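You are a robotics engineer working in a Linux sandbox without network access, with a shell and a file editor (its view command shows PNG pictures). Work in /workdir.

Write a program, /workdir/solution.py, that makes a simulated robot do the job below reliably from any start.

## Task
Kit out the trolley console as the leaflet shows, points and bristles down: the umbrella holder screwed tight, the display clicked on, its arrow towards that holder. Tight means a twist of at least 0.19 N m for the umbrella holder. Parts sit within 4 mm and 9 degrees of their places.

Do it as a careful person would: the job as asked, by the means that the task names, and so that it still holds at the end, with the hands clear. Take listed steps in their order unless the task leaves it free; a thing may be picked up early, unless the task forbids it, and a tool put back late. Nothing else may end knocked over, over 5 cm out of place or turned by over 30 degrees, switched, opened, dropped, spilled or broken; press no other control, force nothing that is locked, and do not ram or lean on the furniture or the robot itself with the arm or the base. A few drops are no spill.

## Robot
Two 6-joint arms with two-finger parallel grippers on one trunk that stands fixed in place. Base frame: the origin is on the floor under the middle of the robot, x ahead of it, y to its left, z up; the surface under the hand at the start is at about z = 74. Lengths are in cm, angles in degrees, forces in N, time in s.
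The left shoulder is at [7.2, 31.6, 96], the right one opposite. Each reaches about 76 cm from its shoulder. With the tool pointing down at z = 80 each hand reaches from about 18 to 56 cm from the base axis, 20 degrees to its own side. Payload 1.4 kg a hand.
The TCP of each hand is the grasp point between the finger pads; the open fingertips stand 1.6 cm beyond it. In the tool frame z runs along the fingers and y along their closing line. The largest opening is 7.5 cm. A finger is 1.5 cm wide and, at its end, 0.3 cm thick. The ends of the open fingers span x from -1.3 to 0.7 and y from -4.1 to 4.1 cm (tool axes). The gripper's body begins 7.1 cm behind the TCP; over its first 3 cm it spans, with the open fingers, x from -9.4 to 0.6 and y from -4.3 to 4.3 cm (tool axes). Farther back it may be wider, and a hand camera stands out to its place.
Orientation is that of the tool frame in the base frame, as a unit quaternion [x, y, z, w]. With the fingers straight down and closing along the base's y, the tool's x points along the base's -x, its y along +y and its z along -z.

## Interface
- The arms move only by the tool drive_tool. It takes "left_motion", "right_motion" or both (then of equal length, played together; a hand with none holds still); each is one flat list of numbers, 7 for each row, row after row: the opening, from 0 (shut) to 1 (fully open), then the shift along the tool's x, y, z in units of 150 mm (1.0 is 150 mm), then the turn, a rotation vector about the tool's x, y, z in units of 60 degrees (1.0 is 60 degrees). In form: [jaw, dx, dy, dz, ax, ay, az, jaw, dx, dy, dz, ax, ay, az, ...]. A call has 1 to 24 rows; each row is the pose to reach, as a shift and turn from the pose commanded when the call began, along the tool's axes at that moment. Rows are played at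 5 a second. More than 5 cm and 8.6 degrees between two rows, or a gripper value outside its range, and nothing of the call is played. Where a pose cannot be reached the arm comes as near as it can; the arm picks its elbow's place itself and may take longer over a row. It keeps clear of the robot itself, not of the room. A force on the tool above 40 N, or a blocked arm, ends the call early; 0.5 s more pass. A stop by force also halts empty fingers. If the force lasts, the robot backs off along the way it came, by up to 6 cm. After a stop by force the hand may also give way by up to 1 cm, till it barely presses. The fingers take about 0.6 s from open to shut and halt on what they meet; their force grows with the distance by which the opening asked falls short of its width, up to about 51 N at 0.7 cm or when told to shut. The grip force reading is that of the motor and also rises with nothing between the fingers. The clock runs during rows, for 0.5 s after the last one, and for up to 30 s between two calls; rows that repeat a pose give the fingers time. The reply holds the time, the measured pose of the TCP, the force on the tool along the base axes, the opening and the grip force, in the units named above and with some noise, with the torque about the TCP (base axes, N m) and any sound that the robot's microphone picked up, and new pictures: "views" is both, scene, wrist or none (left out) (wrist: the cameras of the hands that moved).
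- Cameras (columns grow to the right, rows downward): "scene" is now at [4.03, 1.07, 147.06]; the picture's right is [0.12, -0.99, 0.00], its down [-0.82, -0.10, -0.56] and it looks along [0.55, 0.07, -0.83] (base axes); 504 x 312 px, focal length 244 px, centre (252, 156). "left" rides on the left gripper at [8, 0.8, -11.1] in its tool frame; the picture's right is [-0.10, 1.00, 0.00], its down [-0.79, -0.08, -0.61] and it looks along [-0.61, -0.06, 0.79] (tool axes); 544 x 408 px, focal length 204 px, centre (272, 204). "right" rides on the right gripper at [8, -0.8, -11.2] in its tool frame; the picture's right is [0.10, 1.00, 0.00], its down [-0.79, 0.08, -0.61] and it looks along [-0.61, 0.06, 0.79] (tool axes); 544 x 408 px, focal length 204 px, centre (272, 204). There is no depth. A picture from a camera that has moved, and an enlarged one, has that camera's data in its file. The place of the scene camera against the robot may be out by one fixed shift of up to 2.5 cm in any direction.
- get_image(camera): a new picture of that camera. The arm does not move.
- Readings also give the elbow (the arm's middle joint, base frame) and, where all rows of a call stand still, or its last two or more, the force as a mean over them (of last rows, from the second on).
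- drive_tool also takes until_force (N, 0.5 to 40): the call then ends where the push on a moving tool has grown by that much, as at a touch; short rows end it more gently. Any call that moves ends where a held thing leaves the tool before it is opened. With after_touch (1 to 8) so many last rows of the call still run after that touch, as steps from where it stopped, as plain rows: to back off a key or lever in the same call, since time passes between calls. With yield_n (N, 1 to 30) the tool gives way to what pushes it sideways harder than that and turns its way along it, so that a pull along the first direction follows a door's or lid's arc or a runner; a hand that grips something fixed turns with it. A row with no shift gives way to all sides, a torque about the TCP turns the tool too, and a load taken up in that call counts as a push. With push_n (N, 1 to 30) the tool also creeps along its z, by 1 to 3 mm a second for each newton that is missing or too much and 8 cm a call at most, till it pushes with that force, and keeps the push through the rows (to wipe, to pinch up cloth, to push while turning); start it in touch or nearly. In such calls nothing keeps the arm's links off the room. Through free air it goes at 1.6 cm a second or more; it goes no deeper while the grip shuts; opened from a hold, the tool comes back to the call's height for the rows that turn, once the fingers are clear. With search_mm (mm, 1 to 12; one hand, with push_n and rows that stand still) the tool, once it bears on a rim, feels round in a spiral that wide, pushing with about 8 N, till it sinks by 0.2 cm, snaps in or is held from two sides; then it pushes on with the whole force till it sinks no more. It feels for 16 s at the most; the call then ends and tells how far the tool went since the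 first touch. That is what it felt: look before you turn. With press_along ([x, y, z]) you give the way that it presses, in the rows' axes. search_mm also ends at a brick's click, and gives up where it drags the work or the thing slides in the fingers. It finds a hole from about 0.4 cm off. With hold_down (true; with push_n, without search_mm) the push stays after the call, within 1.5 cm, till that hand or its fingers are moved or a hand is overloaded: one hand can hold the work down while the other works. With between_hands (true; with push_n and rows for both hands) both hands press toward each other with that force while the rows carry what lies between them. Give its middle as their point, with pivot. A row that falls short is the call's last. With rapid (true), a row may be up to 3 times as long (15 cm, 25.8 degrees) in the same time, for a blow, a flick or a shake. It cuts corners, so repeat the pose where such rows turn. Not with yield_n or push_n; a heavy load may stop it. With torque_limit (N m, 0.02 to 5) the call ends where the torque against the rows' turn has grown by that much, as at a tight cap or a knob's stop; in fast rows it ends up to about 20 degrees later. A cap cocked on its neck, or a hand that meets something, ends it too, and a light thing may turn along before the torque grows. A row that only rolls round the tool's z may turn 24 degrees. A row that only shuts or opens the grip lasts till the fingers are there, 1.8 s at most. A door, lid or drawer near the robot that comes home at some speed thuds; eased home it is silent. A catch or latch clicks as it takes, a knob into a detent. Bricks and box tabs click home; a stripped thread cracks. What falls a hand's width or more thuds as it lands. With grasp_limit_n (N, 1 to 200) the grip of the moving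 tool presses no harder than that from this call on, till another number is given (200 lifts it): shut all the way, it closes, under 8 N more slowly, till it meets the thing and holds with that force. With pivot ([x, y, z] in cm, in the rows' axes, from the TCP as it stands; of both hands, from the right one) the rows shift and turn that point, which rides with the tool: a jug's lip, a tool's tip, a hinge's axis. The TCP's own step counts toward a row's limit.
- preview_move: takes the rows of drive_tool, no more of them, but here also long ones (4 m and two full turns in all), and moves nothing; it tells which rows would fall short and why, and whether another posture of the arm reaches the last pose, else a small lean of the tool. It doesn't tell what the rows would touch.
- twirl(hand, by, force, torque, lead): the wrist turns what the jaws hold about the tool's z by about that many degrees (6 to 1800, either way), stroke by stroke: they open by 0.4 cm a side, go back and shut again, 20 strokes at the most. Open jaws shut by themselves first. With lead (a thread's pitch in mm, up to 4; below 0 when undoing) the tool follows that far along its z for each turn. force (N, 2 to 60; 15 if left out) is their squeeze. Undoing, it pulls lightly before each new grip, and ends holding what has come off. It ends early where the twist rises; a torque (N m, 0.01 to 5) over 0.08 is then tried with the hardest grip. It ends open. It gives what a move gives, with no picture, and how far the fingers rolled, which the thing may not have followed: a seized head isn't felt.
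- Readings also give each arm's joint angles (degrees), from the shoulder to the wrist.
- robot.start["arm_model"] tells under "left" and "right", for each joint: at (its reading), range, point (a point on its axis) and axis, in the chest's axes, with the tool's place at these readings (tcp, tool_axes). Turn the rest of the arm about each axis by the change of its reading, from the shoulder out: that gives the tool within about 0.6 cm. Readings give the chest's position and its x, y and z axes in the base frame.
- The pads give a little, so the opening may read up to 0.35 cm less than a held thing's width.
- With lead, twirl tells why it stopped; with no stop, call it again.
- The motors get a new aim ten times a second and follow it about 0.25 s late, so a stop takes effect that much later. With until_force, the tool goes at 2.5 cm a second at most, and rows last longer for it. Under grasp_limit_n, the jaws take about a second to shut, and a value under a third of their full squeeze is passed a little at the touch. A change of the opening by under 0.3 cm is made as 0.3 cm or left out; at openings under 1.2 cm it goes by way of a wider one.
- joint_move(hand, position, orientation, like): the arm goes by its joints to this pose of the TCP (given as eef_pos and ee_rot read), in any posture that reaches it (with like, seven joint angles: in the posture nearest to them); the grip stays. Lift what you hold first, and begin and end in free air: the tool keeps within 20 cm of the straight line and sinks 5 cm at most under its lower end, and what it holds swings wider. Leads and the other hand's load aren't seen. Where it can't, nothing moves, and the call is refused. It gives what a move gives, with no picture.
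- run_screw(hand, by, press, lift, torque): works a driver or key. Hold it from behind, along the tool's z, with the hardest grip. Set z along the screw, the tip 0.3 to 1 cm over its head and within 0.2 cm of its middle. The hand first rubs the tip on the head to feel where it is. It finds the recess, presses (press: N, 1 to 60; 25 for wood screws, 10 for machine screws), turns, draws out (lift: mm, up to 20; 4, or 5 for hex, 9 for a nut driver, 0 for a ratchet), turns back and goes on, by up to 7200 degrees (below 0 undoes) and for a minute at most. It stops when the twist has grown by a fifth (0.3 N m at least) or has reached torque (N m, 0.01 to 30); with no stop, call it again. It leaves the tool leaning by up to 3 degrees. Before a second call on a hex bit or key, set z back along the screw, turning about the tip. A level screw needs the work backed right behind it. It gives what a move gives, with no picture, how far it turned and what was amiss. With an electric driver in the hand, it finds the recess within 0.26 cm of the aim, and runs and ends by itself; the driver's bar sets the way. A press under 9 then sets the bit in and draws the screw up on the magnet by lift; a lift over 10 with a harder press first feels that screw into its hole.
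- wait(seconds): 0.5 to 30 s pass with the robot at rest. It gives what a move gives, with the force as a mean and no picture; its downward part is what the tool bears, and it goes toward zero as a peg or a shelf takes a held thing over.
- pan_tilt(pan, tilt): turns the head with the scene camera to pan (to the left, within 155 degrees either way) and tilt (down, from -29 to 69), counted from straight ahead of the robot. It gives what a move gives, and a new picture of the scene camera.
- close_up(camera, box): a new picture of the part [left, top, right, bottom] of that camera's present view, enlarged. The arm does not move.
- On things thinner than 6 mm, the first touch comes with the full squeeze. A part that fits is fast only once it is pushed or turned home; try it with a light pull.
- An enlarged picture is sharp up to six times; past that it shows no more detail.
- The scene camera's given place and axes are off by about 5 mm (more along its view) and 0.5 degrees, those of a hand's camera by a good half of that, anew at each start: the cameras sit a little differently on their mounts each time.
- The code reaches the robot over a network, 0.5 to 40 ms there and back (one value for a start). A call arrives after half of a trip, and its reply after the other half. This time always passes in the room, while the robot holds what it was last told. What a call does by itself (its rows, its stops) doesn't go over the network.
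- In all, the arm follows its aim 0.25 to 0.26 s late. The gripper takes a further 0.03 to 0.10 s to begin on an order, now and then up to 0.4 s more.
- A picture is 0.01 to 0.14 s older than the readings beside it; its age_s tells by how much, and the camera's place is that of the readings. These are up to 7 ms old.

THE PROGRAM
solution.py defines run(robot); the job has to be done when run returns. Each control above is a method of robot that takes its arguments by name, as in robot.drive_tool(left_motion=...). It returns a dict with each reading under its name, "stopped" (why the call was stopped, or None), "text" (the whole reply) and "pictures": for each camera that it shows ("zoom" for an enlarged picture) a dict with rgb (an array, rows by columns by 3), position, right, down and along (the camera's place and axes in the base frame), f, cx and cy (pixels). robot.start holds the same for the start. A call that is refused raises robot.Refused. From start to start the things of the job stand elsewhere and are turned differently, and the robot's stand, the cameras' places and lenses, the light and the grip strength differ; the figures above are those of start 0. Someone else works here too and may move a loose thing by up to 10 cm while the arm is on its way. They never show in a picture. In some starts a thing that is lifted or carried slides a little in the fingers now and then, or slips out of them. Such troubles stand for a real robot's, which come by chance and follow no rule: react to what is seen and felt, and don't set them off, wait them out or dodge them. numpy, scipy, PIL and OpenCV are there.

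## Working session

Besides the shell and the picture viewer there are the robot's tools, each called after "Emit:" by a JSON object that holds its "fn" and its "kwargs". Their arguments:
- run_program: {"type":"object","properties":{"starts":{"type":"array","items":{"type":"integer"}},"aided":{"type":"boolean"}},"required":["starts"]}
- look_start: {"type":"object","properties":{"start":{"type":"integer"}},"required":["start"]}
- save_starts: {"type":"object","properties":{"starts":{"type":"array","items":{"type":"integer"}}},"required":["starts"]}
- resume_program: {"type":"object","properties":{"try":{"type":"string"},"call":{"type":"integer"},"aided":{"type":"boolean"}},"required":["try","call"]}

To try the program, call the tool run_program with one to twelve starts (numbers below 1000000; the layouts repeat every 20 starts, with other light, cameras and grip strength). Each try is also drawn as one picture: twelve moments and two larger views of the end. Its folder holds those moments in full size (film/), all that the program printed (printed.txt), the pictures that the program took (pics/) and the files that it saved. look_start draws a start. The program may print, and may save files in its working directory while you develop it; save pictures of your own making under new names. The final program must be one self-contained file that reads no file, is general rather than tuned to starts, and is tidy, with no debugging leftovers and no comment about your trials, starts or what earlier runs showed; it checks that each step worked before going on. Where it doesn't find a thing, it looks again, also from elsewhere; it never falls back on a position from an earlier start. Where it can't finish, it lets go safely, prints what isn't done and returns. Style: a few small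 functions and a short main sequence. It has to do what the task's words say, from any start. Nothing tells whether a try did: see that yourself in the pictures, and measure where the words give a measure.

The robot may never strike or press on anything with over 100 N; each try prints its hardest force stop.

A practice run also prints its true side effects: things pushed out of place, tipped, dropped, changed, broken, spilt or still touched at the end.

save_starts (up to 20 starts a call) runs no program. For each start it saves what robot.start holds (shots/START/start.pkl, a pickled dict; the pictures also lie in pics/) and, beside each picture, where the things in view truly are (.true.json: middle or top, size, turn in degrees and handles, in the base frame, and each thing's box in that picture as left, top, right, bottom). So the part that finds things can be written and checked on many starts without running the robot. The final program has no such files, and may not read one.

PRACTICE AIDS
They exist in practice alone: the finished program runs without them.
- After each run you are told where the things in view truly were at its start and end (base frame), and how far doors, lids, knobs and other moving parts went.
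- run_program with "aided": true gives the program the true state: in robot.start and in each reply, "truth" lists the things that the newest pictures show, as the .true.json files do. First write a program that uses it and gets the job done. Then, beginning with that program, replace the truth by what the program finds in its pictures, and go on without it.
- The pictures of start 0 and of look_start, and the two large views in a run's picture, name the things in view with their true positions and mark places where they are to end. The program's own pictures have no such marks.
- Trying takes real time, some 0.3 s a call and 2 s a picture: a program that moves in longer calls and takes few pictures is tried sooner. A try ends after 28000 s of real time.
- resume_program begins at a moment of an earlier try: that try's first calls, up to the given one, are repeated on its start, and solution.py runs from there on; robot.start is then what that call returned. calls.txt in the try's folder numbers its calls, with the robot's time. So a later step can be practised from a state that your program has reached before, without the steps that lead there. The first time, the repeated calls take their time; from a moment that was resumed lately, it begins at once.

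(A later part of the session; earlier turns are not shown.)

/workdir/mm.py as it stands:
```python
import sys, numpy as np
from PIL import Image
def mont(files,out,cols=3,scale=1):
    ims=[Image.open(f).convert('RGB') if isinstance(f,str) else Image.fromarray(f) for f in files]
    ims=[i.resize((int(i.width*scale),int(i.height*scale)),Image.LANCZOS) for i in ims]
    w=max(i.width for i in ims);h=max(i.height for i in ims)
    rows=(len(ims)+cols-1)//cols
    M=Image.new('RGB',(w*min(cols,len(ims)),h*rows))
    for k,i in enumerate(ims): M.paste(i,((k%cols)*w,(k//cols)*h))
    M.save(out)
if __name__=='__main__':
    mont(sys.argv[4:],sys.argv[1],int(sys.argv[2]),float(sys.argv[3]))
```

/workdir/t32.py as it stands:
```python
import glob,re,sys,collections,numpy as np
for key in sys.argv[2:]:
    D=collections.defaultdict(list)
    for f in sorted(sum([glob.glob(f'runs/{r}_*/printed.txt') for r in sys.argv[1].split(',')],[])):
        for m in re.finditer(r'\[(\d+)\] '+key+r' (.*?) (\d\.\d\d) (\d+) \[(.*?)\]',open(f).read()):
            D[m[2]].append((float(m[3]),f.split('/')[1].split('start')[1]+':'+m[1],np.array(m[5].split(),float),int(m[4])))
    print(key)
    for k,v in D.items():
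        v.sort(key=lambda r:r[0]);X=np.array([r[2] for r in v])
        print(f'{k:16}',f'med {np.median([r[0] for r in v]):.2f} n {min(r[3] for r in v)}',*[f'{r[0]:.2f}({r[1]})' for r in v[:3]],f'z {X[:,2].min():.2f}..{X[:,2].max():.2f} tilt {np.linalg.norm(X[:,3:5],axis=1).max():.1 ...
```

```bash
cd /workdir && N=75 W=150 X='route|drag|raised' ./pt 56 "laser finder" 036; ls runs/036_start56/s0*; ./lg 56 036 | tail -5 | cut -c1-200
```

```text
===== laser finder call 440 clock 650.20
laser finder heading 180 lean 8.00 merit 127.62
 [139] look .67 676 [.2 -.21 .12 -.5 -.09 .05]
 [140] waiting laser finder .84 165 [.02 .02 . . . .39]
 [141] look .59 231 [-.01 .02 -.02 -.04 .01 .07]
 reach 4.20 [-.02 .01 -.21 .18 -.3 .09] [-.1 .3 1.5]
 [142] look .62 273 [-.08 .08 -.01 -.01 -.18 -.09]
 reach 0 [.06 -.04 -.09 .08 .16 .1] [.4 .4 1.3]
gripped 3.73 54.10
 [143] look .66 235 [.07 -.02 -.05 -.17 -.02 -.]
 [144] laser finder .63 551 [.03 -.07 -. .22 . .44]
lifted 3.73 [-2.4 .4 -3.5] [-.06 -.04 -.27]
 refind console .76 [40.86 3.4] -87.65
hover 28.73 [42.34 59.45 48.67 65.86 -6.83 -50.38]
 [145] look .72 620 [-.03 -.02 -.08 .26 -.35 .13]
 [146] look .78 740 [.06 -.01 -.07 .11 -.06 .07]
 [147] laser finder .76 538 [-.02 . . -.04 -.23 -.01]
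 [148] look .78 719 [-.07 .01 -. .07 -.04 -.01]
 [149] laser finder .74 540 [. -.01 -.01 .14 -.11 .17]
 peck 0 [-. .]
 step [.02 -.14 -.03 -.35 .13 .15] .41 [-1.8 -3.1 -2.1]
 step [-.13 -.08 -.24 -.11 .36 .13] .40 [5.9 5.5 -1.4]
 step [-.12 -.15 -.62 -.27 .2 .15] .37 [3.3 1.7 -1.8]
 step [-.1 -.06 -1.32 -.27 .37 .14] .48 [-1.6 -1.1 -.8]
 step [-.11 -.14 -2.03 -.27 .37 .14] .48 [2.6 1.4 -1.7]
 step [-.13 -.08 -2.57 -.03 .28 .05] .28 [5.6 4.5 -1.9]
 step [-.04 -.06 -2.79 -.03 .12 .13] .18 [6.3 4.7 5.6]
 step [-.13 -.16 -2.89 -.19 .45 .14] .37 [-6.4 -6. 3.9]
 step [-.1 -.15 -2.94 -.11 .36 .13] .28 [-5.4 -5.7 7.3]
 step [-.13 -.22 -3.01 -.35 .45 .15] .57 [-.8 -1.8 11.9]
 step [-.14 -.25 -3.05 -.28 .52 -.02] .98 [1.3 -1. 15.2]
 step [-.17 -.27 -3.11 -.27 .53 .14] 1.32 [.5 -1.6 18.2]
 step [-.17 -.27 -3.19 -.28 .69 -.02] 1.26 [1. 1.2 23.]
 step [-.14 -.3 -3.24 -.11 .68 -.03] 1.30 [-.4 . 24.7]
 step [.01 -.33 -3.37 -.2 .61 -.02] 1.35 [-2.5 -1.5 28.3]
 step [.04 -.41 -3.5 -.36 .45 -.01] 1.50 [-.4 -1.6 29.]
 step [.13 -.53 -3.88 -.61 .37 -.16] 1.61 [.8 -1. 29.2]
 [150] look .74 745 [-.12 .1 .01 -. -.01 -.16]
 [151] seated laser finder .85 446 [.06 .01 .01 -.59 .52 -.15]
 [155] look .53 300 [-.17 -.42 .19 .73 -.04 -.12]
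 [156] look .34 225 [-.05 -.01 .01 .09 -.02 -.01]
Trouble: things are not where they were
 refind console .63 [40.88 3.31] -89.56
 refind gear block .82 [47.29 -22.8] -94.07
 refind tee block .76 [51.24 39.65] -55.92
 [157] look .65 326 [.12 .21 -.09 -.14 .1 .01]
 [158] waiting groove cleaner .85 33 [. -. . -.04 -.05 .02]
 reach 4.50 [-.03 -.12 -.1 .39 -.09 -.21] [-1.5 -.7 .9]
 [159] look .56 305 [-.13 -.05 .02 .12 -.04 .07]
 reach 0 [.11 .13 -.18 -.15 .24 -.16] [1.5 -1.1 .5]
 [160] look .53 303 [-.06 .03 -.01 -.03 -.03 .12]
 reach 0 [.08 .02 -.09 -.06 .25 -.17] [1. .9 .4]
 refind console .63 [40.88 3.31] -89.55
 refind gear block .80 [54.63 -22.99] -96.43
 refind tee block .76 [51.24 39.65] -55.92
===== laser finder call 977 clock 1237.10
 [365] seated laser finder .14 235 [.01 .01 .07 -.53 -.06 .1]
 [369] confirm laser finder .10 370 [.02 -.03 .09 -.66 .45 1.14]
 [370] confirm laser finder .12 294 [-.02 .01 . -.34 .17 -.38]
 [371] confirm laser finder .07 285 [-.08 .06 -. .13 -.25 -1.28]
 [372] confirm laser finder .13 200 [.13 .01 . -.53 .29 -.51]
 [373] confirm laser finder .10 388 [.09 -.06 . .23 -.55 -1.69]
 [374] confirm laser finder .22 289 [-.13 .24 -. .13 -.54 -4.39]
 [375] confirm laser finder .14 329 [.03 -.12 . .45 -.05 .2]
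 sought .22 [48.45 -17.76 81.5] [-.01 -. 1.]
 [376] confirm laser finder .17 281 [-.05 -.09 -. .73 .54 -3.61]
 [377] confirm laser finder .11 330 [-.08 .03 -. -.29 -.28 -.48]
 [378] confirm laser finder .12 293 [-.06 .1 -. .22 .05 1.24]
 [379] confirm laser finder .13 387 [-.02 .09 -. .24 .27 -4.1]
 [380] confirm laser finder .13 278 [-.05 .03 -. -.36 -.38 -.2]
 [381] confirm laser finder .10 390 [-.01 .07 -. .1 .07 -1.33]
 sought .17 [52.82 -18.57 81.5] [.01 -.01 1.]
 [382] confirm laser finder .10 291 [.04 .01 . -.15 -.07 .95]
 [383] confirm laser finder .12 292 [.21 .03 . -.01 .22 .41]
 [384] confirm laser finder .12 295 [.06 .01 . -.56 .45 .97]
runs/036_start56/s0012.jpg
runs/036_start56/s0156.jpg
runs/036_start56/s0411.jpg
runs/036_start56/s0458.jpg
runs/036_start56/s0505.jpg
runs/036_start56/s0552.jpg
runs/036_start56/s0599.jpg
runs/036_start56/s0646.jpg
runs/036_start56/s0693.jpg
runs/036_start56/s0740.jpg
 [758] confirm long tee 4 .79 38 [.01 .01 .01 -.28 .02 -.02]
Not done: laser finder
VERDICT ? ? 1 1 1 ? ? 1 1 2 1 1 1 ? 0 1 2 1 1
real 2219.28 cpu 495.21 pics 790
 
```

```bash
cd /workdir/runs/036_start56 && python3 ../../mm.py /tmp/a.jpg 2 0.62 f0151_0.jpg f0151_1.jpg f0155_0.jpg f0156_0.jpg f0365_0.jpg s0156.jpg; cd ../..; ./lg 56 036 | grep -A14 '\[151\]' | cut -c1-150; ./lg 56 036 | grep -B8 -A6 -m1 Trouble | cut -c1-150
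```

```text
 [151] seated laser finder .85 446 [.06 .01 .01 -.59 .52 -.15]
 [152] raised laser finder .85 443 [.05 . -.68 -.59 .54 -.15]
 [153] raised laser finder .85 446 [.05 -. -1.38 -.58 .57 -.15]
 [154] raised laser finder .33 416 [.03 -.05 -.26 .23 -.02 1.8]
route 1 103.36 [-.22 .48 1.93 3.5 3.5 3.5 3.5 3.5 2.4 1.6]
 [155] look .53 300 [-.17 -.42 .19 .73 -.04 -.12]
 [156] look .34 225 [-.05 -.01 .01 .09 -.02 -.01]
Trouble: things are not where they were
route 1 37.69 [3.5 3.5 3.5 3.5 3.5 3.5 3.5 3.5 3.5 3.5]
 refind console .63 [40.88 3.31] -89.56
 refind gear block .82 [47.29 -22.8] -94.07
 refind tee block .76 [51.24 39.65] -55.92
route 1 41.15 [3.5 3.5 3.5 3.5 3.5 3.5 3.5 2.98 1.89 1.6]
 [157] look .65 326 [.12 .21 -.09 -.14 .1 .01]
 [158] waiting groove cleaner .85 33 [. -. . -.04 -.05 .02]
 drag [.34 -.04 .1 -.61 -.11 1.81] [2.51 7.44] [-1. 7.2 -.9] [.16 -.45 -.32] 1.57 None
route 1 58.72 [1.86 2.37 3.5 3.5 3.5 3.5 3.5 3.5 3.5 3.5]
 refind console .83 [38.14 4.52] -108.05
 refind gear block .75 [54.61 -22.97] -95.75
 refind tee block .78 [51.24 39.66] -55.84
pinch left 4.60 [.25 6.48] 4 [40.5 3.] -87.50
route 1 64.04 [3.5 3.5 3.5 3.5 3.5 3.5 3.5 3.5 2.82 2.5]
 [12] look .33 1017 [-.16 -.17 .04 -.19 .06 -.3]
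Trouble: things are not where they were
 TRUTH trolley console [43.5, 6.1, 76.4] -108.00 0
route 1 62.60 [3.5 3.5 3.5 3.5 3.5 3.5 3.5 3.5 3.5 3.5]
 refind console .79 [43. 6.31] -107.41
 refind gear block .75 [54.61 -22.96] -95.73
 refind tee block .79 [51.24 39.66] -55.85
pinch left 4.60 [.25 6.48] 4 [40.5 3.] -87.50
```

View /tmp/a.jpg

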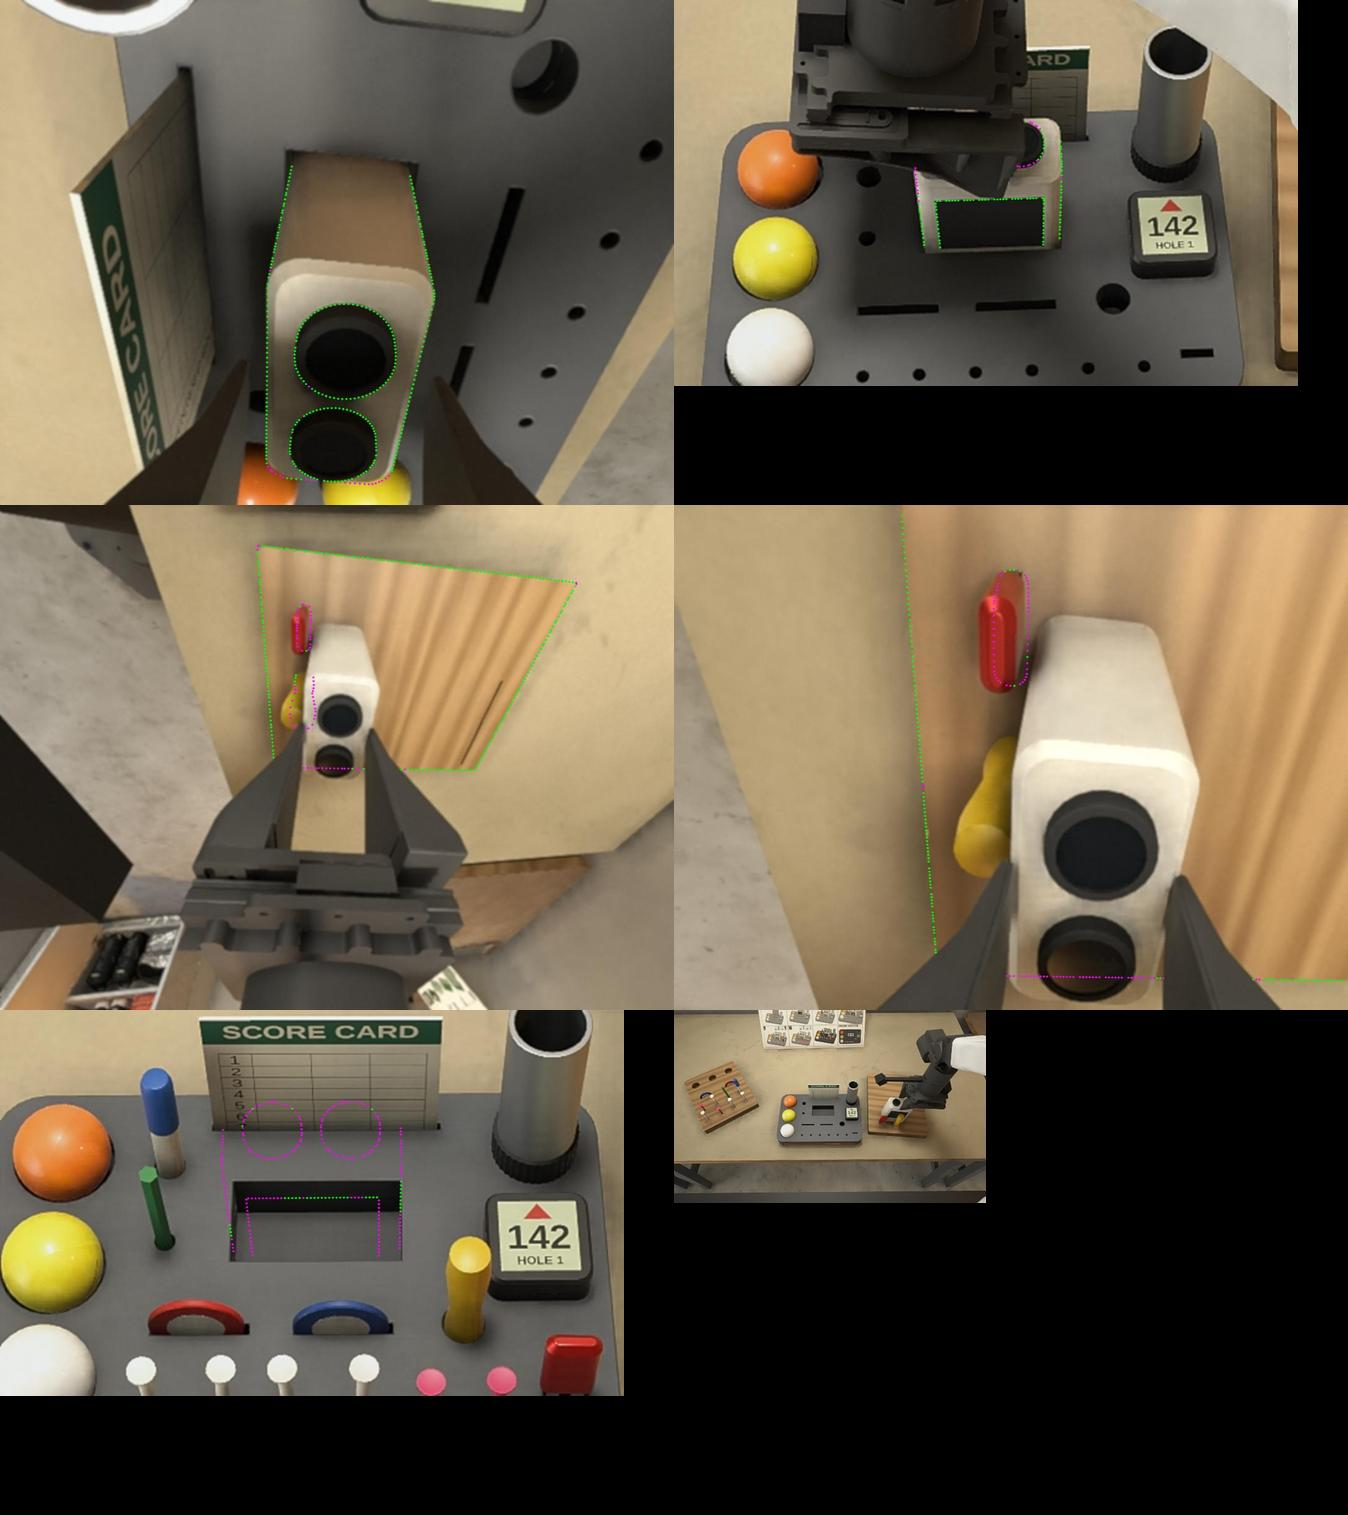

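```bash
cd /workdir && N=5 W=110 ./sm 036 | grep -v "not where it was" | head -70; for d in runs/036_*; do echo $d $(grep ^stroke $d/printed.txt) $(grep -c '^ turn' $d/printed.txt) $(grep '  wind' $d/printed.txt | tail -1 | sed 's/  */ /g'); done; python3 t32.py 036 seated confirm 2>&1 | tail -45
```

```text
## 036_start42 pecks 5 1 1 1 1 1 1 1 1 1 1 1 1 1 1 1 1 1 1 1snap 3slid real 1278
long tee 4 [343] VERDICT ? ? 1 0 0 ? ? 1 1 1 2 1 2 1 1 1 1 1 1
## 036_start48 pecks 1 1 1 1 1 6 1 1 1 1 1 1 1 1 1 1 1 1 1 1snap 1slid real 1390
long tee 4 [346] VERDICT ? ? 1 0 1 ? ? 1 2 1 1 1 0 1 0 2 0 0 1
## 036_start49 pecks 1 1 1 1 1 1 1 1 1 1 1 1 1 1 1 1 1 1 1 1snap 2slid real 1489
 [17] TEXT 64 stopped in row 4 (right hand): the force on the tool passed its limit at 40 N (the readings are fro
long tee 4 [356] VERDICT ? ? 1 2 1 ? ? 1 2 1 2 1 1 0 0 1 0 1 1
## 036_start53 pecks 4 1 1 1 1 3 1 1 1 1 1 1 1 1 1 1 1 1 1 1snap 0slid real 1315
long tee 4 [352] VERDICT ? ? 1 1 1 ? ? 0 2 2 2 1 0 0 1 0 1 1 0
## 036_start55 pecks 4 1 1 1 1 0 1 1 1 1 1 1 1 1 1 1 1 1 1 0 1snap 2slid real 2228
score card cal [116] Trouble: the score card is out of reach
score card cal [116] Trouble: the score card is out of reach
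score card cal [116] Trouble: the score card is out of reach
score card cal [116] Trouble: the score card is out of reach
score card cal [116] Trouble: the score card is out of reach
## 036_start56 pecks 2 1 1 1 1 4 1 1 1 1 1 1 1 1 1 1 1 1 1 0 1snap 1slid real 2219
 [12] Trouble: things are not where they were
 [12] TRUTH trolley console [43.5, 6.1, 76.4] -108.00 0
laser finder c [156] Trouble: things are not where they were
## 036_start57 pecks 1 1 1 1 1 2 1 1 1 1 1 1 1 1 1 1 1 1 1 1snap 0slid real 1250
long tee 4 [336] VERDICT ? ? 1 1 2 ? ? 2 1 1 1 1 2 1 0 1 1 0 1
## 036_start58 pecks 1 1 1 1 1 1 1 1 1 1 1 1 1 1 1 1 1 1 1 1snap 1slid real 1514
 [9] Trouble: things are not where they were
 [9] TRUTH trolley console [60.5, -2.4, 76.4] 78.00 0
long tee 4 [351] VERDICT ? ? 2 2 1 ? 1 1 1 1 1 1 0 ? 1 1 0 1 0
## 036_start63 pecks 1 1 1 1 1 1 1 1 1 1 1 1 1 1 1 1 1 1 1 1snap 2slid real 1495
long tee 4 [347] VERDICT ? ? 2 1 1 ? 0 1 2 2 1 1 1 ? 1 2 2 1 0
## 036_start65 pecks 1 1 1 1 1 1 1 1 1 1 1 1 1 1 1 1 1 1 1 1snap 2slid real 1304
long tee 4 [335] VERDICT ? ? 1 1 1 ? 2 0 1 2 1 1 1 ? 1 1 1 0 1
## 036_start66 pecks 1 1 1 1 1 1 1 1 1 1 1 1 1 1 1 1 1 1 1 1snap 3slid real 1478
long tee 4 [342] VERDICT ? ? 2 1 2 ? 0 1 1 1 1 1 1 ? 0 0 0 1 0
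## 036_start72 pecks 1 1 1 1 1 1 1 1 1 1 1 1 1 1 1 1 1 1 1 1snap 1slid real 1383
long tee 4 [345] VERDICT ? ? 2 1 1 ? 1 1 2 2 1 1 1 ? 1 1 1 1 0
runs/036_start42 stroke 32 8 8 wind 175.13 178.97 [ 0.36 -0.12 0.55]
runs/036_start48 stroke 32 0 8 wind 143.75 147.92 [0.01 0.09 0.71]
runs/036_start49 stroke 32 0 9 wind -159.01 -154.80 [-0.03 0.22 0.59]
runs/036_start53 stroke 32 0 8 wind -176.99 -173.37 [ 0.11 -0.27 0.49]
runs/036_start55 stroke 26 15 10 wind 156.88 159.93 [0.16 0.36 0.46]
runs/036_start56 stroke 32 8 8 wind 179.16 -176.82 [0.22 0.29 0.58]
runs/036_start57 stroke 32 0 9 wind -163.04 -159.62 [-0.15 0.32 0.61]
runs/036_start58 stroke 32 8 9 wind -139.78 -136.44 [ 0.12 -0.04 0.49]
runs/036_start63 stroke 32 8 10 wind -54.44 -51.45 [ 0.23 -0.54 0.51]
runs/036_start65 stroke 32 0 8 wind 170.69 174.80 [-0.36 0.05 0.62]
runs/036_start66 stroke 32 8 8 wind 162.88 166.01 [-0.15 0.15 0.48]
runs/036_start72 stroke 32 0 8 wind 154.94 157.76 [-0.13 0.31 0.54]
seated
umbrella holder  med 0.65 n 407 0.56(56:31) 0.56(57:23) 0.57(53:31) z 0.05..0.61 tilt 0.8
display          med 0.66 n 213 0.62(42:60) 0.65(49:62) 0.65(57:49) z 0.09..0.14 tilt 0.4
orange ball      med 0.85 n 102 0.74(56:77) 0.74(72:70) 0.78(49:83) z -0.02..0.22 tilt 1.0
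yellow ball      med 0.91 n 86 0.75(49:99) 0.88(72:86) 0.89(53:95) z 0.04..0.20 tilt 1.0
white ball       med 0.92 n 90 0.82(49:114) 0.88(55:106) 0.89(53:110) z 0.04..0.23 tilt 1.1
score card       med 0.83 n 250 0.76(56:135) 0.78(72:121) 0.81(53:132) z 0.01..0.11 tilt 2.5
laser finder     med 0.85 n 235 0.14(56:365) 0.14(56:412) 0.14(56:506) z -0.04..0.17 tilt 1.5
marker pen       med 0.87 n 139 0.76(56:173) 0.79(53:162) 0.83(48:158) z -0.09..0.03 tilt 0.9
score pencil     med 0.86 n 81 0.75(72:171) 0.79(57:164) 0.81(48:174) z -0.19..0.08 tilt 2.8
blue chip        med 0.77 n 63 0.67(48:189) 0.67(65:176) 0.74(55:200) z -0.13..0.07 tilt 1.0
red chip         med 0.83 n 66 0.76(65:191) 0.77(72:203) 0.80(42:198) z -0.07..0.07 tilt 0.8
groove cleaner   med 0.84 n 116 0.74(65:207) 0.76(56:234) 0.79(53:223) z -0.21..-0.02 tilt 1.2
pitch fork       med 0.85 n 109 0.76(65:222) 0.81(58:237) 0.82(48:234) z 0.05..0.12 tilt 2.6
short tee 1      med 0.78 n 40 0.69(53:253) 0.76(48:249) 0.76(55:263) z 0.05..0.14 tilt 1.1
short tee 2      med 0.83 n 41 0.73(53:268) 0.80(56:282) 0.81(66:260) z 0.02..0.16 tilt 1.2
long tee 1       med 0.81 n 70 0.77(42:276) 0.77(48:279) 0.79(53:283) z 0.05..0.24 tilt 2.0
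long tee 2       med 0.83 n 51 0.71(53:299) 0.73(42:291) 0.76(55:308) z -0.01..0.16 tilt 2.8
long tee 3       med 0.84 n 53 0.72(56:327) 0.75(53:314) 0.76(55:323) z -0.06..0.15 tilt 1.9
long tee 4       med 0.83 n 65 0.79(42:321) 0.80(49:334) 0.80(63:325) z -0.02..0.11 tilt 2.3
confirm
umbrella holder  med 0.71 n 189 0.66(57:318) 0.67(53:334) 0.68(48:328) z -0.08..-0.01 tilt 1.4
display          med 0.80 n 160 0.67(42:326) 0.71(49:339) 0.73(63:330) z 0.02..0.08 tilt 1.0
orange ball      med 0.86 n 58 0.77(42:327) 0.78(53:336) 0.84(56:743) z 0.00..0.05 tilt 0.3
yellow ball      med 0.94 n 66 0.88(53:337) 0.90(56:349) 0.90(56:744) z -0.01..0.07 tilt 0.3
white ball       med 0.96 n 72 0.81(56:350) 0.81(56:745) 0.93(53:338) z -0.02..0.06 tilt 0.3
score card       med 0.91 n 210 0.80(72:332) 0.81(53:339) 0.86(58:338) z -0.03..0.06 tilt 1.9
laser finder     med 0.12 n 185 0.07(56:371) 0.07(56:392) 0.07(56:418) z -0.01..0.23 tilt 3.6
marker pen       med 0.85 n 56 0.82(48:335) 0.82(56:353) 0.82(56:747) z -0.02..0.03 tilt 1.1
score pencil     med 0.74 n 37 0.61(56:354) 0.61(56:748) 0.69(63:337) z -0.02..0.01 tilt 1.3
blue chip        med 0.92 n 33 0.82(42:334) 0.89(65:326) 0.89(72:336) z -0.04..0.01 tilt 1.2
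red chip         med 0.94 n 32 0.90(53:344) 0.90(56:356) 0.90(56:750) z -0.02..0.03 tilt 1.0
groove cleaner   med 0.88 n 49 0.80(56:357) 0.80(56:751) 0.84(72:338) z -0.02..0.01 tilt 1.1
pitch fork       med 0.94 n 47 0.91(56:358) 0.91(56:752) 0.91(65:329) z -0.03..0.07 tilt 1.9
short tee 1      med 0.85 n 25 0.80(49:351) 0.82(42:338) 0.82(48:341) z 0.00..0.02 tilt 1.2
short tee 2      med 0.86 n 24 0.77(63:343) 0.78(42:339) 0.82(49:352) z 0.00..0.02 tilt 1.4
long tee 1       med 0.76 n 32 0.71(72:342) 0.72(63:344) 0.73(42:340) z -0.01..0.02 tilt 1.6
long tee 2       med 0.76 n 31 0.70(72:343) 0.71(63:345) 0.73(58:349) z -0.01..0.03 tilt 1.2
long tee 3       med 0.81 n 32 0.72(72:344) 0.76(53:351) 0.78(65:334) z 0.00..0.05 tilt 2.2
long tee 4       med 0.80 n 34 0.68(72:345) 0.75(53:352) 0.78(65:335) z 0.00..0.02 tilt 0.8
```

```bash
cd /workdir && ./lg 49 036 | sed -n '16,110p' | grep -v route | grep -B24 -A16 'TEXT 64' | cut -c1-140; N=34 X='route|\] look|raised' ./pt 48 "score card" 036
```

```text
 reach 0 [.04 -.07 .22 .01 .05 .13] [5.3 -2.6 -.8]
 [14] look .79 625 [. -.03 .02 -.01 .01 -.01]
 reach 0 [.12 -.02 .12 -.03 .06 .11] [4.1 -2. -.7]
 drag [.53 -.09 .13 -.33 -.52 -1.09] [.58 1.33] [10.4 -1.7 2.4] [.36 .64 -.7] 4.60 None
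 drag [.32 -.35 -. -.62 -.97 -.02] [.93 2.12] [6.3 2. 8.3] [.36 .73 -.75] 4.62 None
 drag [.24 -.33 .12 -.8 -.76 -.21] [1.27 3.16] [6.2 4. 5.6] [.13 .54 -.63] 4.62 None
 refind console .90 [58.35 -1.15] 106.07
 refind gear block .73 [50.4 -32.3] -73.09
 refind tee block .78 [56.04 29.62] -119.56
pinch right 1.10 [-9.62 8.2] 22 [43.4 -3.] -95.00
 [15] look .78 849 [-.05 -.16 -.41 -.83 -.54 .01]
 [16] waiting console .86 487 [-. . . . . .]
 reach 3 [.14 -.02 .09 .3 -.1 -.35] [5.7 3.8 .4]
 [17] look .73 855 [-.01 -.02 -.04 -.28 -.12 .14]
 reach 0 [.04 .06 -.1 .2 .15 -.28] [2.7 1.4 -.3]
 drag [.37 -.5 .35 -1.11 -1.09 -.86] [.6 2.91] [-1.2 1.7 3.] [.13 .45 -.72] 1.47 None
 drag [.33 -.5 .27 -1.03 -.66 .19] [1.14 3.86] [3. 5.5 2.9] [.03 .41 -.63] 1.43 None
 drag [-.28 -.63 .17 -1.55 .6 -.67] [1.45 5.27] [-2.8 2.1 3.3] [.28 .25 -.7] 1.45 None
 drag [-.84 -.31 .07 -1.09 1.49 -.52] [1.52 6.37] [-3.4 -.6 .7] [.18 -.01 -.72] 1.50 None
 drag [-1.03 -.13 -.09 -.08 1.87 -1.35] [1.68 7.5] [5.8 3.7 1.8] [.25 .24 -.72] 1.50 None
 drag [-1.07 .34 -.03 .81 1.84 -1.07] [2.01 8.35] [9.7 2. -2.8] [.34 .02 -.78] 1.52 None
 drag [.03 1.33 -.23 3.31 .53 .02] [1.84 7.27] [-.2 -1.4 5.6] [.08 .11 -.85] 1.52 None
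 drag [.64 1.87 -.39 4.74 -.93 .19] [2.24 7.22] [-7.3 -2.1 14.8] [-.17 . -.77] 1.54 None
 drag [.92 1.83 -.21 4.54 -2.33 .3] [3.4 9.49] [-11.9 -8.7 21.2] [-.16 .1 -.65] 1.54 None
 TEXT 64 stopped in row 4 (right hand): the force on the tool passed its limit at 40 N (the readings are from after the stop); the commanded
 drag [.28 1.69 -.16 4.05 -.78 -.97] [. .] [4.4 1.6 3.4] [-.12 .2 .] 1.54 stopped in row 4 (right hand): the force on the tool passed its li
 drag [.32 1.41 -.17 3.58 -1.49 -3.] [1.79 4.93] [-7.4 -7.1 11.9] [-.16 -.06 -.44] 1.54 None
 drag [-.19 .93 -.22 2.01 .21 -1.17] [2.75 7.13] [-4. -6.1 13.9] [-.45 -.01 -.36] 1.54 None
 drag [-.57 .04 .03 .15 1. -.11] [2.76 7.2] [-.9 -9.3 3.5] [-.29 .12 -.06] 1.54 None
 drag [-.65 -.71 .21 -1.34 1.73 .57] [2.19 5.96] [-2.1 -4.5 5.9] [-.31 -.08 -.38] 1.54 None
 drag [-.36 -.68 .39 -2.01 1.17 -.05] [1.92 5.14] [-1.8 -4. 4.3] [-.22 .05 -.52] 1.54 None
 drag [.01 -.09 .3 -.63 -.2 -.48] [2. 5.11] [-8. -7.1 11.2] [-.11 -.34 -.82] 1.54 None
 drag [-.75 .95 -.19 2.13 1.24 -1.16] [3.12 7.58] [4.5 -3. 7.9] [-.06 .01 -.7] 1.56 None
 drag [-.12 .46 -.05 1.04 .69 .8] [3.5 8.06] [-1.2 -4.6 1.7] [-.05 .08 -.53] 1.56 None
 drag [-.27 1.12 -.19 2.27 .79 .89] [4.41 9.7] [9.1 -.5 7.6] [. -.08 -.63] 1.56 None
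 drag [-.14 .97 -.22 2.43 .82 1.52] [5.08 11.71] [9.8 1.7 6.9] [-.19 -.26 -.56] 1.54 None
 drag [-.48 .41 -.05 .68 1.26 1.74] [5.5 12.77] [9. 4.9 3.8] [-.02 .11 -.3] 1.54 None
 drag [-.15 -.44 .12 -.69 .94 1.44] [5.21 12.78] [10.7 5.7 7.1] [-.02 -.13 -.19] 1.50 None
 refind console .82 [41.88 -1.77] -105.27
 refind gear block .71 [50.37 -32.25] -73.12
 refind tee block .79 [56.03 29.63] -119.55
===== score card call 280 clock 440.20
score card heading 180 lean 8.00 merit 128.77
 [107] waiting score card .82 143 [-. -.02 -. -1.42 -.16 .52]
 reach 5.50 [-.02 -.03 .07 .53 -.12 .07] [-10. -1.7 -1.1]
 reach 0 [-.08 .15 .25 .13 -.51 .17] [-2.9 -.6 .9]
 reach 0 [.04 -.04 .17 -.02 -.36 -.2] [-6.4 -1. -.4]
gripped .06 58.60
 [111] score card .77 140 [.15 .08 .05 -.45 -.81 .57]
lifted .06 [.7 1.1 -.9] [.02 -.01 -.14]
 refind console .77 [39.19 -.81] -91.48
hover 32.47 [38.59 51.71 62.57 53.25 -3.86 -51.17]
 [114] score card .85 312 [-. .04 .24 .11 -.27 -.35]
 [116] score card .87 312 [-. . .03 .02 .17 -.01]
 peck 0 [-. .]
 step [.06 -.1 .06 -.41 -.08 -.1] .43 [.7 .6 1.1]
 step [.02 -.1 -.05 -.32 -.17 -.09] .37 [3. 1.9 5.9]
 [118] score card .87 312 [-.04 -.02 -.15 -.04 -.27 .22]
 peck 1 [-. .]
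 step [-.01 -.07 .12 -.19 .23 -.46] .55 [5.9 4.1 6.3]
 [120] score card .88 315 [.04 .01 .09 .01 .18 -.18]
 peck 2 [.05 .01]
 step [-.01 -.13 .08 -.25 -.03 -.22] .33 [5.5 3.6 5.5]
 [122] score card .89 311 [-. -. -.02 -.02 -.01 .04]
 peck 3 [-.06 .05]
 step [-.04 -.09 .11 -.1 .16 -.09] .21 [4.1 1.4 3.7]
 step [-.1 -.12 -. -.09 .34 .14] .33 [-2.9 -3.6 4.1]
 step [-.11 -.15 -.1 -.17 .42 .22] .33 [-6.1 -5.4 7.4]
 [124] score card .88 311 [. -. -.03 -.01 -.09 -.01]
 peck 4 [.02 -.09]
 step [.06 -.06 .13 -.16 .08 .15] .24 [4.4 2.9 4.5]
 step [. -.15 -. -.16 .06 -.01] .73 [.8 -.6 7.1]
 [126] score card .89 311 [-.01 -. . .01 -.02 .01]
 peck 5 [.06 .09]
 step [-.01 -.14 .12 -.12 -.01 .03] .13 [-1.4 -.9 1.6]
```

```bash
cd /workdir && for s in 42 53 55; do N=100 X='route|\] |raised|reach|turn|wind' ./pt $s "umbrella holder" 036 | grep -E 'peck|step' | head -22 | cut -c1-75; echo; done;  for s in 53 56; do N=100 X='route|\] |raised|reach|turn|wind' ./pt $s "score card" 036 | grep -E 'peck|step' | head -14| cut -c1-75; echo; done
```

```text
 peck 0 [-. .]
 peck 1 [-. .]
 peck 2 [.05 -.01]
 peck 3 [-.05 .06]
 peck 4 [-.01 -.09]

 peck 0 [. -.]
 peck 1 [. -.]
 peck 2 [.05 .01]
 peck 3 [-.07 .04]

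 peck 0 [. .]
 peck 1 [. .]
 peck 2 [-. -.05]
 peck 3 [.06 .05]

 peck 0 [-. .]
 peck 1 [-. .]
 peck 2 [.05 .01]

 peck 0 [-. -.]
 peck 1 [-. -.]
 peck 2 [.05 .]
 peck 3 [-.06 .05]
```

```bash
cd /workdir && for s in 42 53 55; do N=100 X='route' ./pt $s "umbrella holder" 036 | grep -E 'peck|step' | head -17 | cut -c1-75; echo; done;  for s in 53 56; do N=100 X='route' ./pt $s "score card" 036 | grep -E 'peck|step' | head -11| cut -c1-75; echo; done
```

```text
 peck 0 [-. .]
 step [-.09 -.1 .06 -.41 -.06 .18] .46 [-1.1 .5 3.8]
 step [-.1 -.06 .04 .16 -.02 .13] .59 [5.1 1.6 7.2]
 peck 1 [-. .]
 step [-.07 -.05 .08 -.09 -.04 .07] .12 [5.1 1.3 6.6]
 peck 2 [.05 -.01]
 step [-.08 -.05 .06 -.04 -.06 -.08] .11 [1. .8 2.]
 step [-.1 -.06 -.05 .04 .07 -.07] .11 [.9 .3 8.1]
 peck 3 [-.05 .06]
 step [-.08 -.01 .07 .04 .05 .08] .10 [-.2 -.4 .6]
 step [-.01 -.03 -. .07 -.06 .06] .11 [3.5 2.3 8.8]
 peck 4 [-.01 -.09]
 step [-.02 .09 .05 -.04 -.05 -.03] .07 [6.8 2.3 1.2]
 step [-.02 .06 -.23 . -.17 .11] .20 [-2.9 -1. .1]
 step [-.03 .06 -.51 . -.17 .11] .20 [. -.7 1.]
 step [.01 .11 -.75 .11 -.15 .1] .21 [5.5 2.4 2.7]

 peck 0 [. -.]
 step [-.23 -.09 .02 -.21 .55 .22] .63 [5.2 1.8 4.2]
 step [-.22 -.06 -.1 .02 .6 .06] .20 [1.9 .1 9.2]
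 peck 1 [. -.]
 step [-.08 -.11 .04 -.12 .54 -.09] .56 [3.1 .7 3.6]
 step [-.17 -.17 -.06 -.02 .6 .06] .13 [-2. -.8 4.1]
 step [-.15 -.2 -.14 -.01 .6 .06] .17 [-.6 .5 11.7]
 peck 2 [.05 .01]
 step [.01 -.15 .01 -.09 .16 .05] .19 [3.2 2.9 .6]
 step [-.07 -.2 -.03 -.08 .15 .05] .18 [3.3 2.6 5.4]
 peck 3 [-.07 .04]
 step [-.14 -.07 -.02 .06 .19 .16] .26 [4.1 1.6 -.4]
 step [-.11 -.07 -.37 .06 .19 .16] .26 [.6 -.5 .9]
 step [-.02 -.08 -.69 .06 .2 .07] .22 [2.5 .3 -1.4]

 peck 0 [. .]
 step [-.12 .12 .05 .08 .21 .11] .26 [1.2 -.4 4.3]
 step [-.16 .01 -.05 -.03 .35 -.2] 1.74 [-5.7 . 4.7]
 peck 1 [. .]
 step [-.12 .01 .02 .16 .17 .04] .24 [3. .6 4.5]
 step [-.16 -. -.05 -.1 .21 -.05] 1.88 [3.9 .3 7.7]
 peck 2 [-. -.05]
 step [-.07 .07 .07 .17 .05 .01] .18 [4.2 .6 3.8]
 step [-.05 -.06 -.02 -.06 -.05 .05] 1.90 [-2.3 .5 4.3]
 step [-.12 -.08 -.08 -.02 . -.19] 2.01 [.9 . 9.4]
 peck 3 [.06 .05]
 step [-.02 .02 .04 .13 .19 -.03] .23 [-.4 .3 .1]
 step [-.08 .02 -.4 -.03 .2 .12] .24 [-3.9 -1. -1.]
 step [-.03 -.06 -.57 .02 .1 .1] .15 [5. 1.2 .9]

 peck 0 [-. .]
 step [-.11 .02 .1 -.03 .03 -.06] .07 [3.5 1.7 .1]
 step [-.12 .1 -.01 .05 .12 -.07] .15 [6.4 4.4 5.7]
 peck 1 [-. .]
 step [-.1 .06 .2 .15 .17 -.25] .33 [1.6 .1 1.]
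 step [-.1 .06 -.03 .15 .17 -.25] .33 [4.1 2.7 7.]
 peck 2 [.05 .01]
 step [-.03 .08 .18 .13 -. -.15] .19 [.5 .9 1.5]
 step [.09 -.03 -.33 -.04 . -.22] .23 [1.6 2.4 -.1]
 step [.06 -.06 -.54 -.03 .17 -.07] .19 [5.1 4.1 .5]
 step [.02 -.01 -1.15 .11 .33 -.24] .43 [5.6 4.5 -.1]

 peck 0 [-. -.]
 step [-.03 -.12 .04 -.16 .22 .24] .37 [5.1 3.1 2.5]
 step [-. -.13 -.04 -.14 .24 .33] .43 [5.7 2.5 6.4]
 peck 1 [-. -.]
 step [.02 -.17 .11 -.08 -.01 -.05] .10 [.3 .2 .5]
 step [.06 -.11 -.04 .23 -.02 -.11] .26 [6.7 4.9 6.6]
 peck 2 [.05 .]
 step [.02 -.07 .08 .11 -.16 -.22] .29 [-2.2 -1.2 .4]
 step [.02 -.11 -.08 .19 -.09 -.23] .31 [. .3 3.3]
 step [.15 -.11 -.11 -.08 -.32 -.34] .70 [-4.6 -3.6 4.2]
 step [.17 -.1 -.15 .15 -.08 -.39] 1.18 [3.3 3.8 9.8]
```

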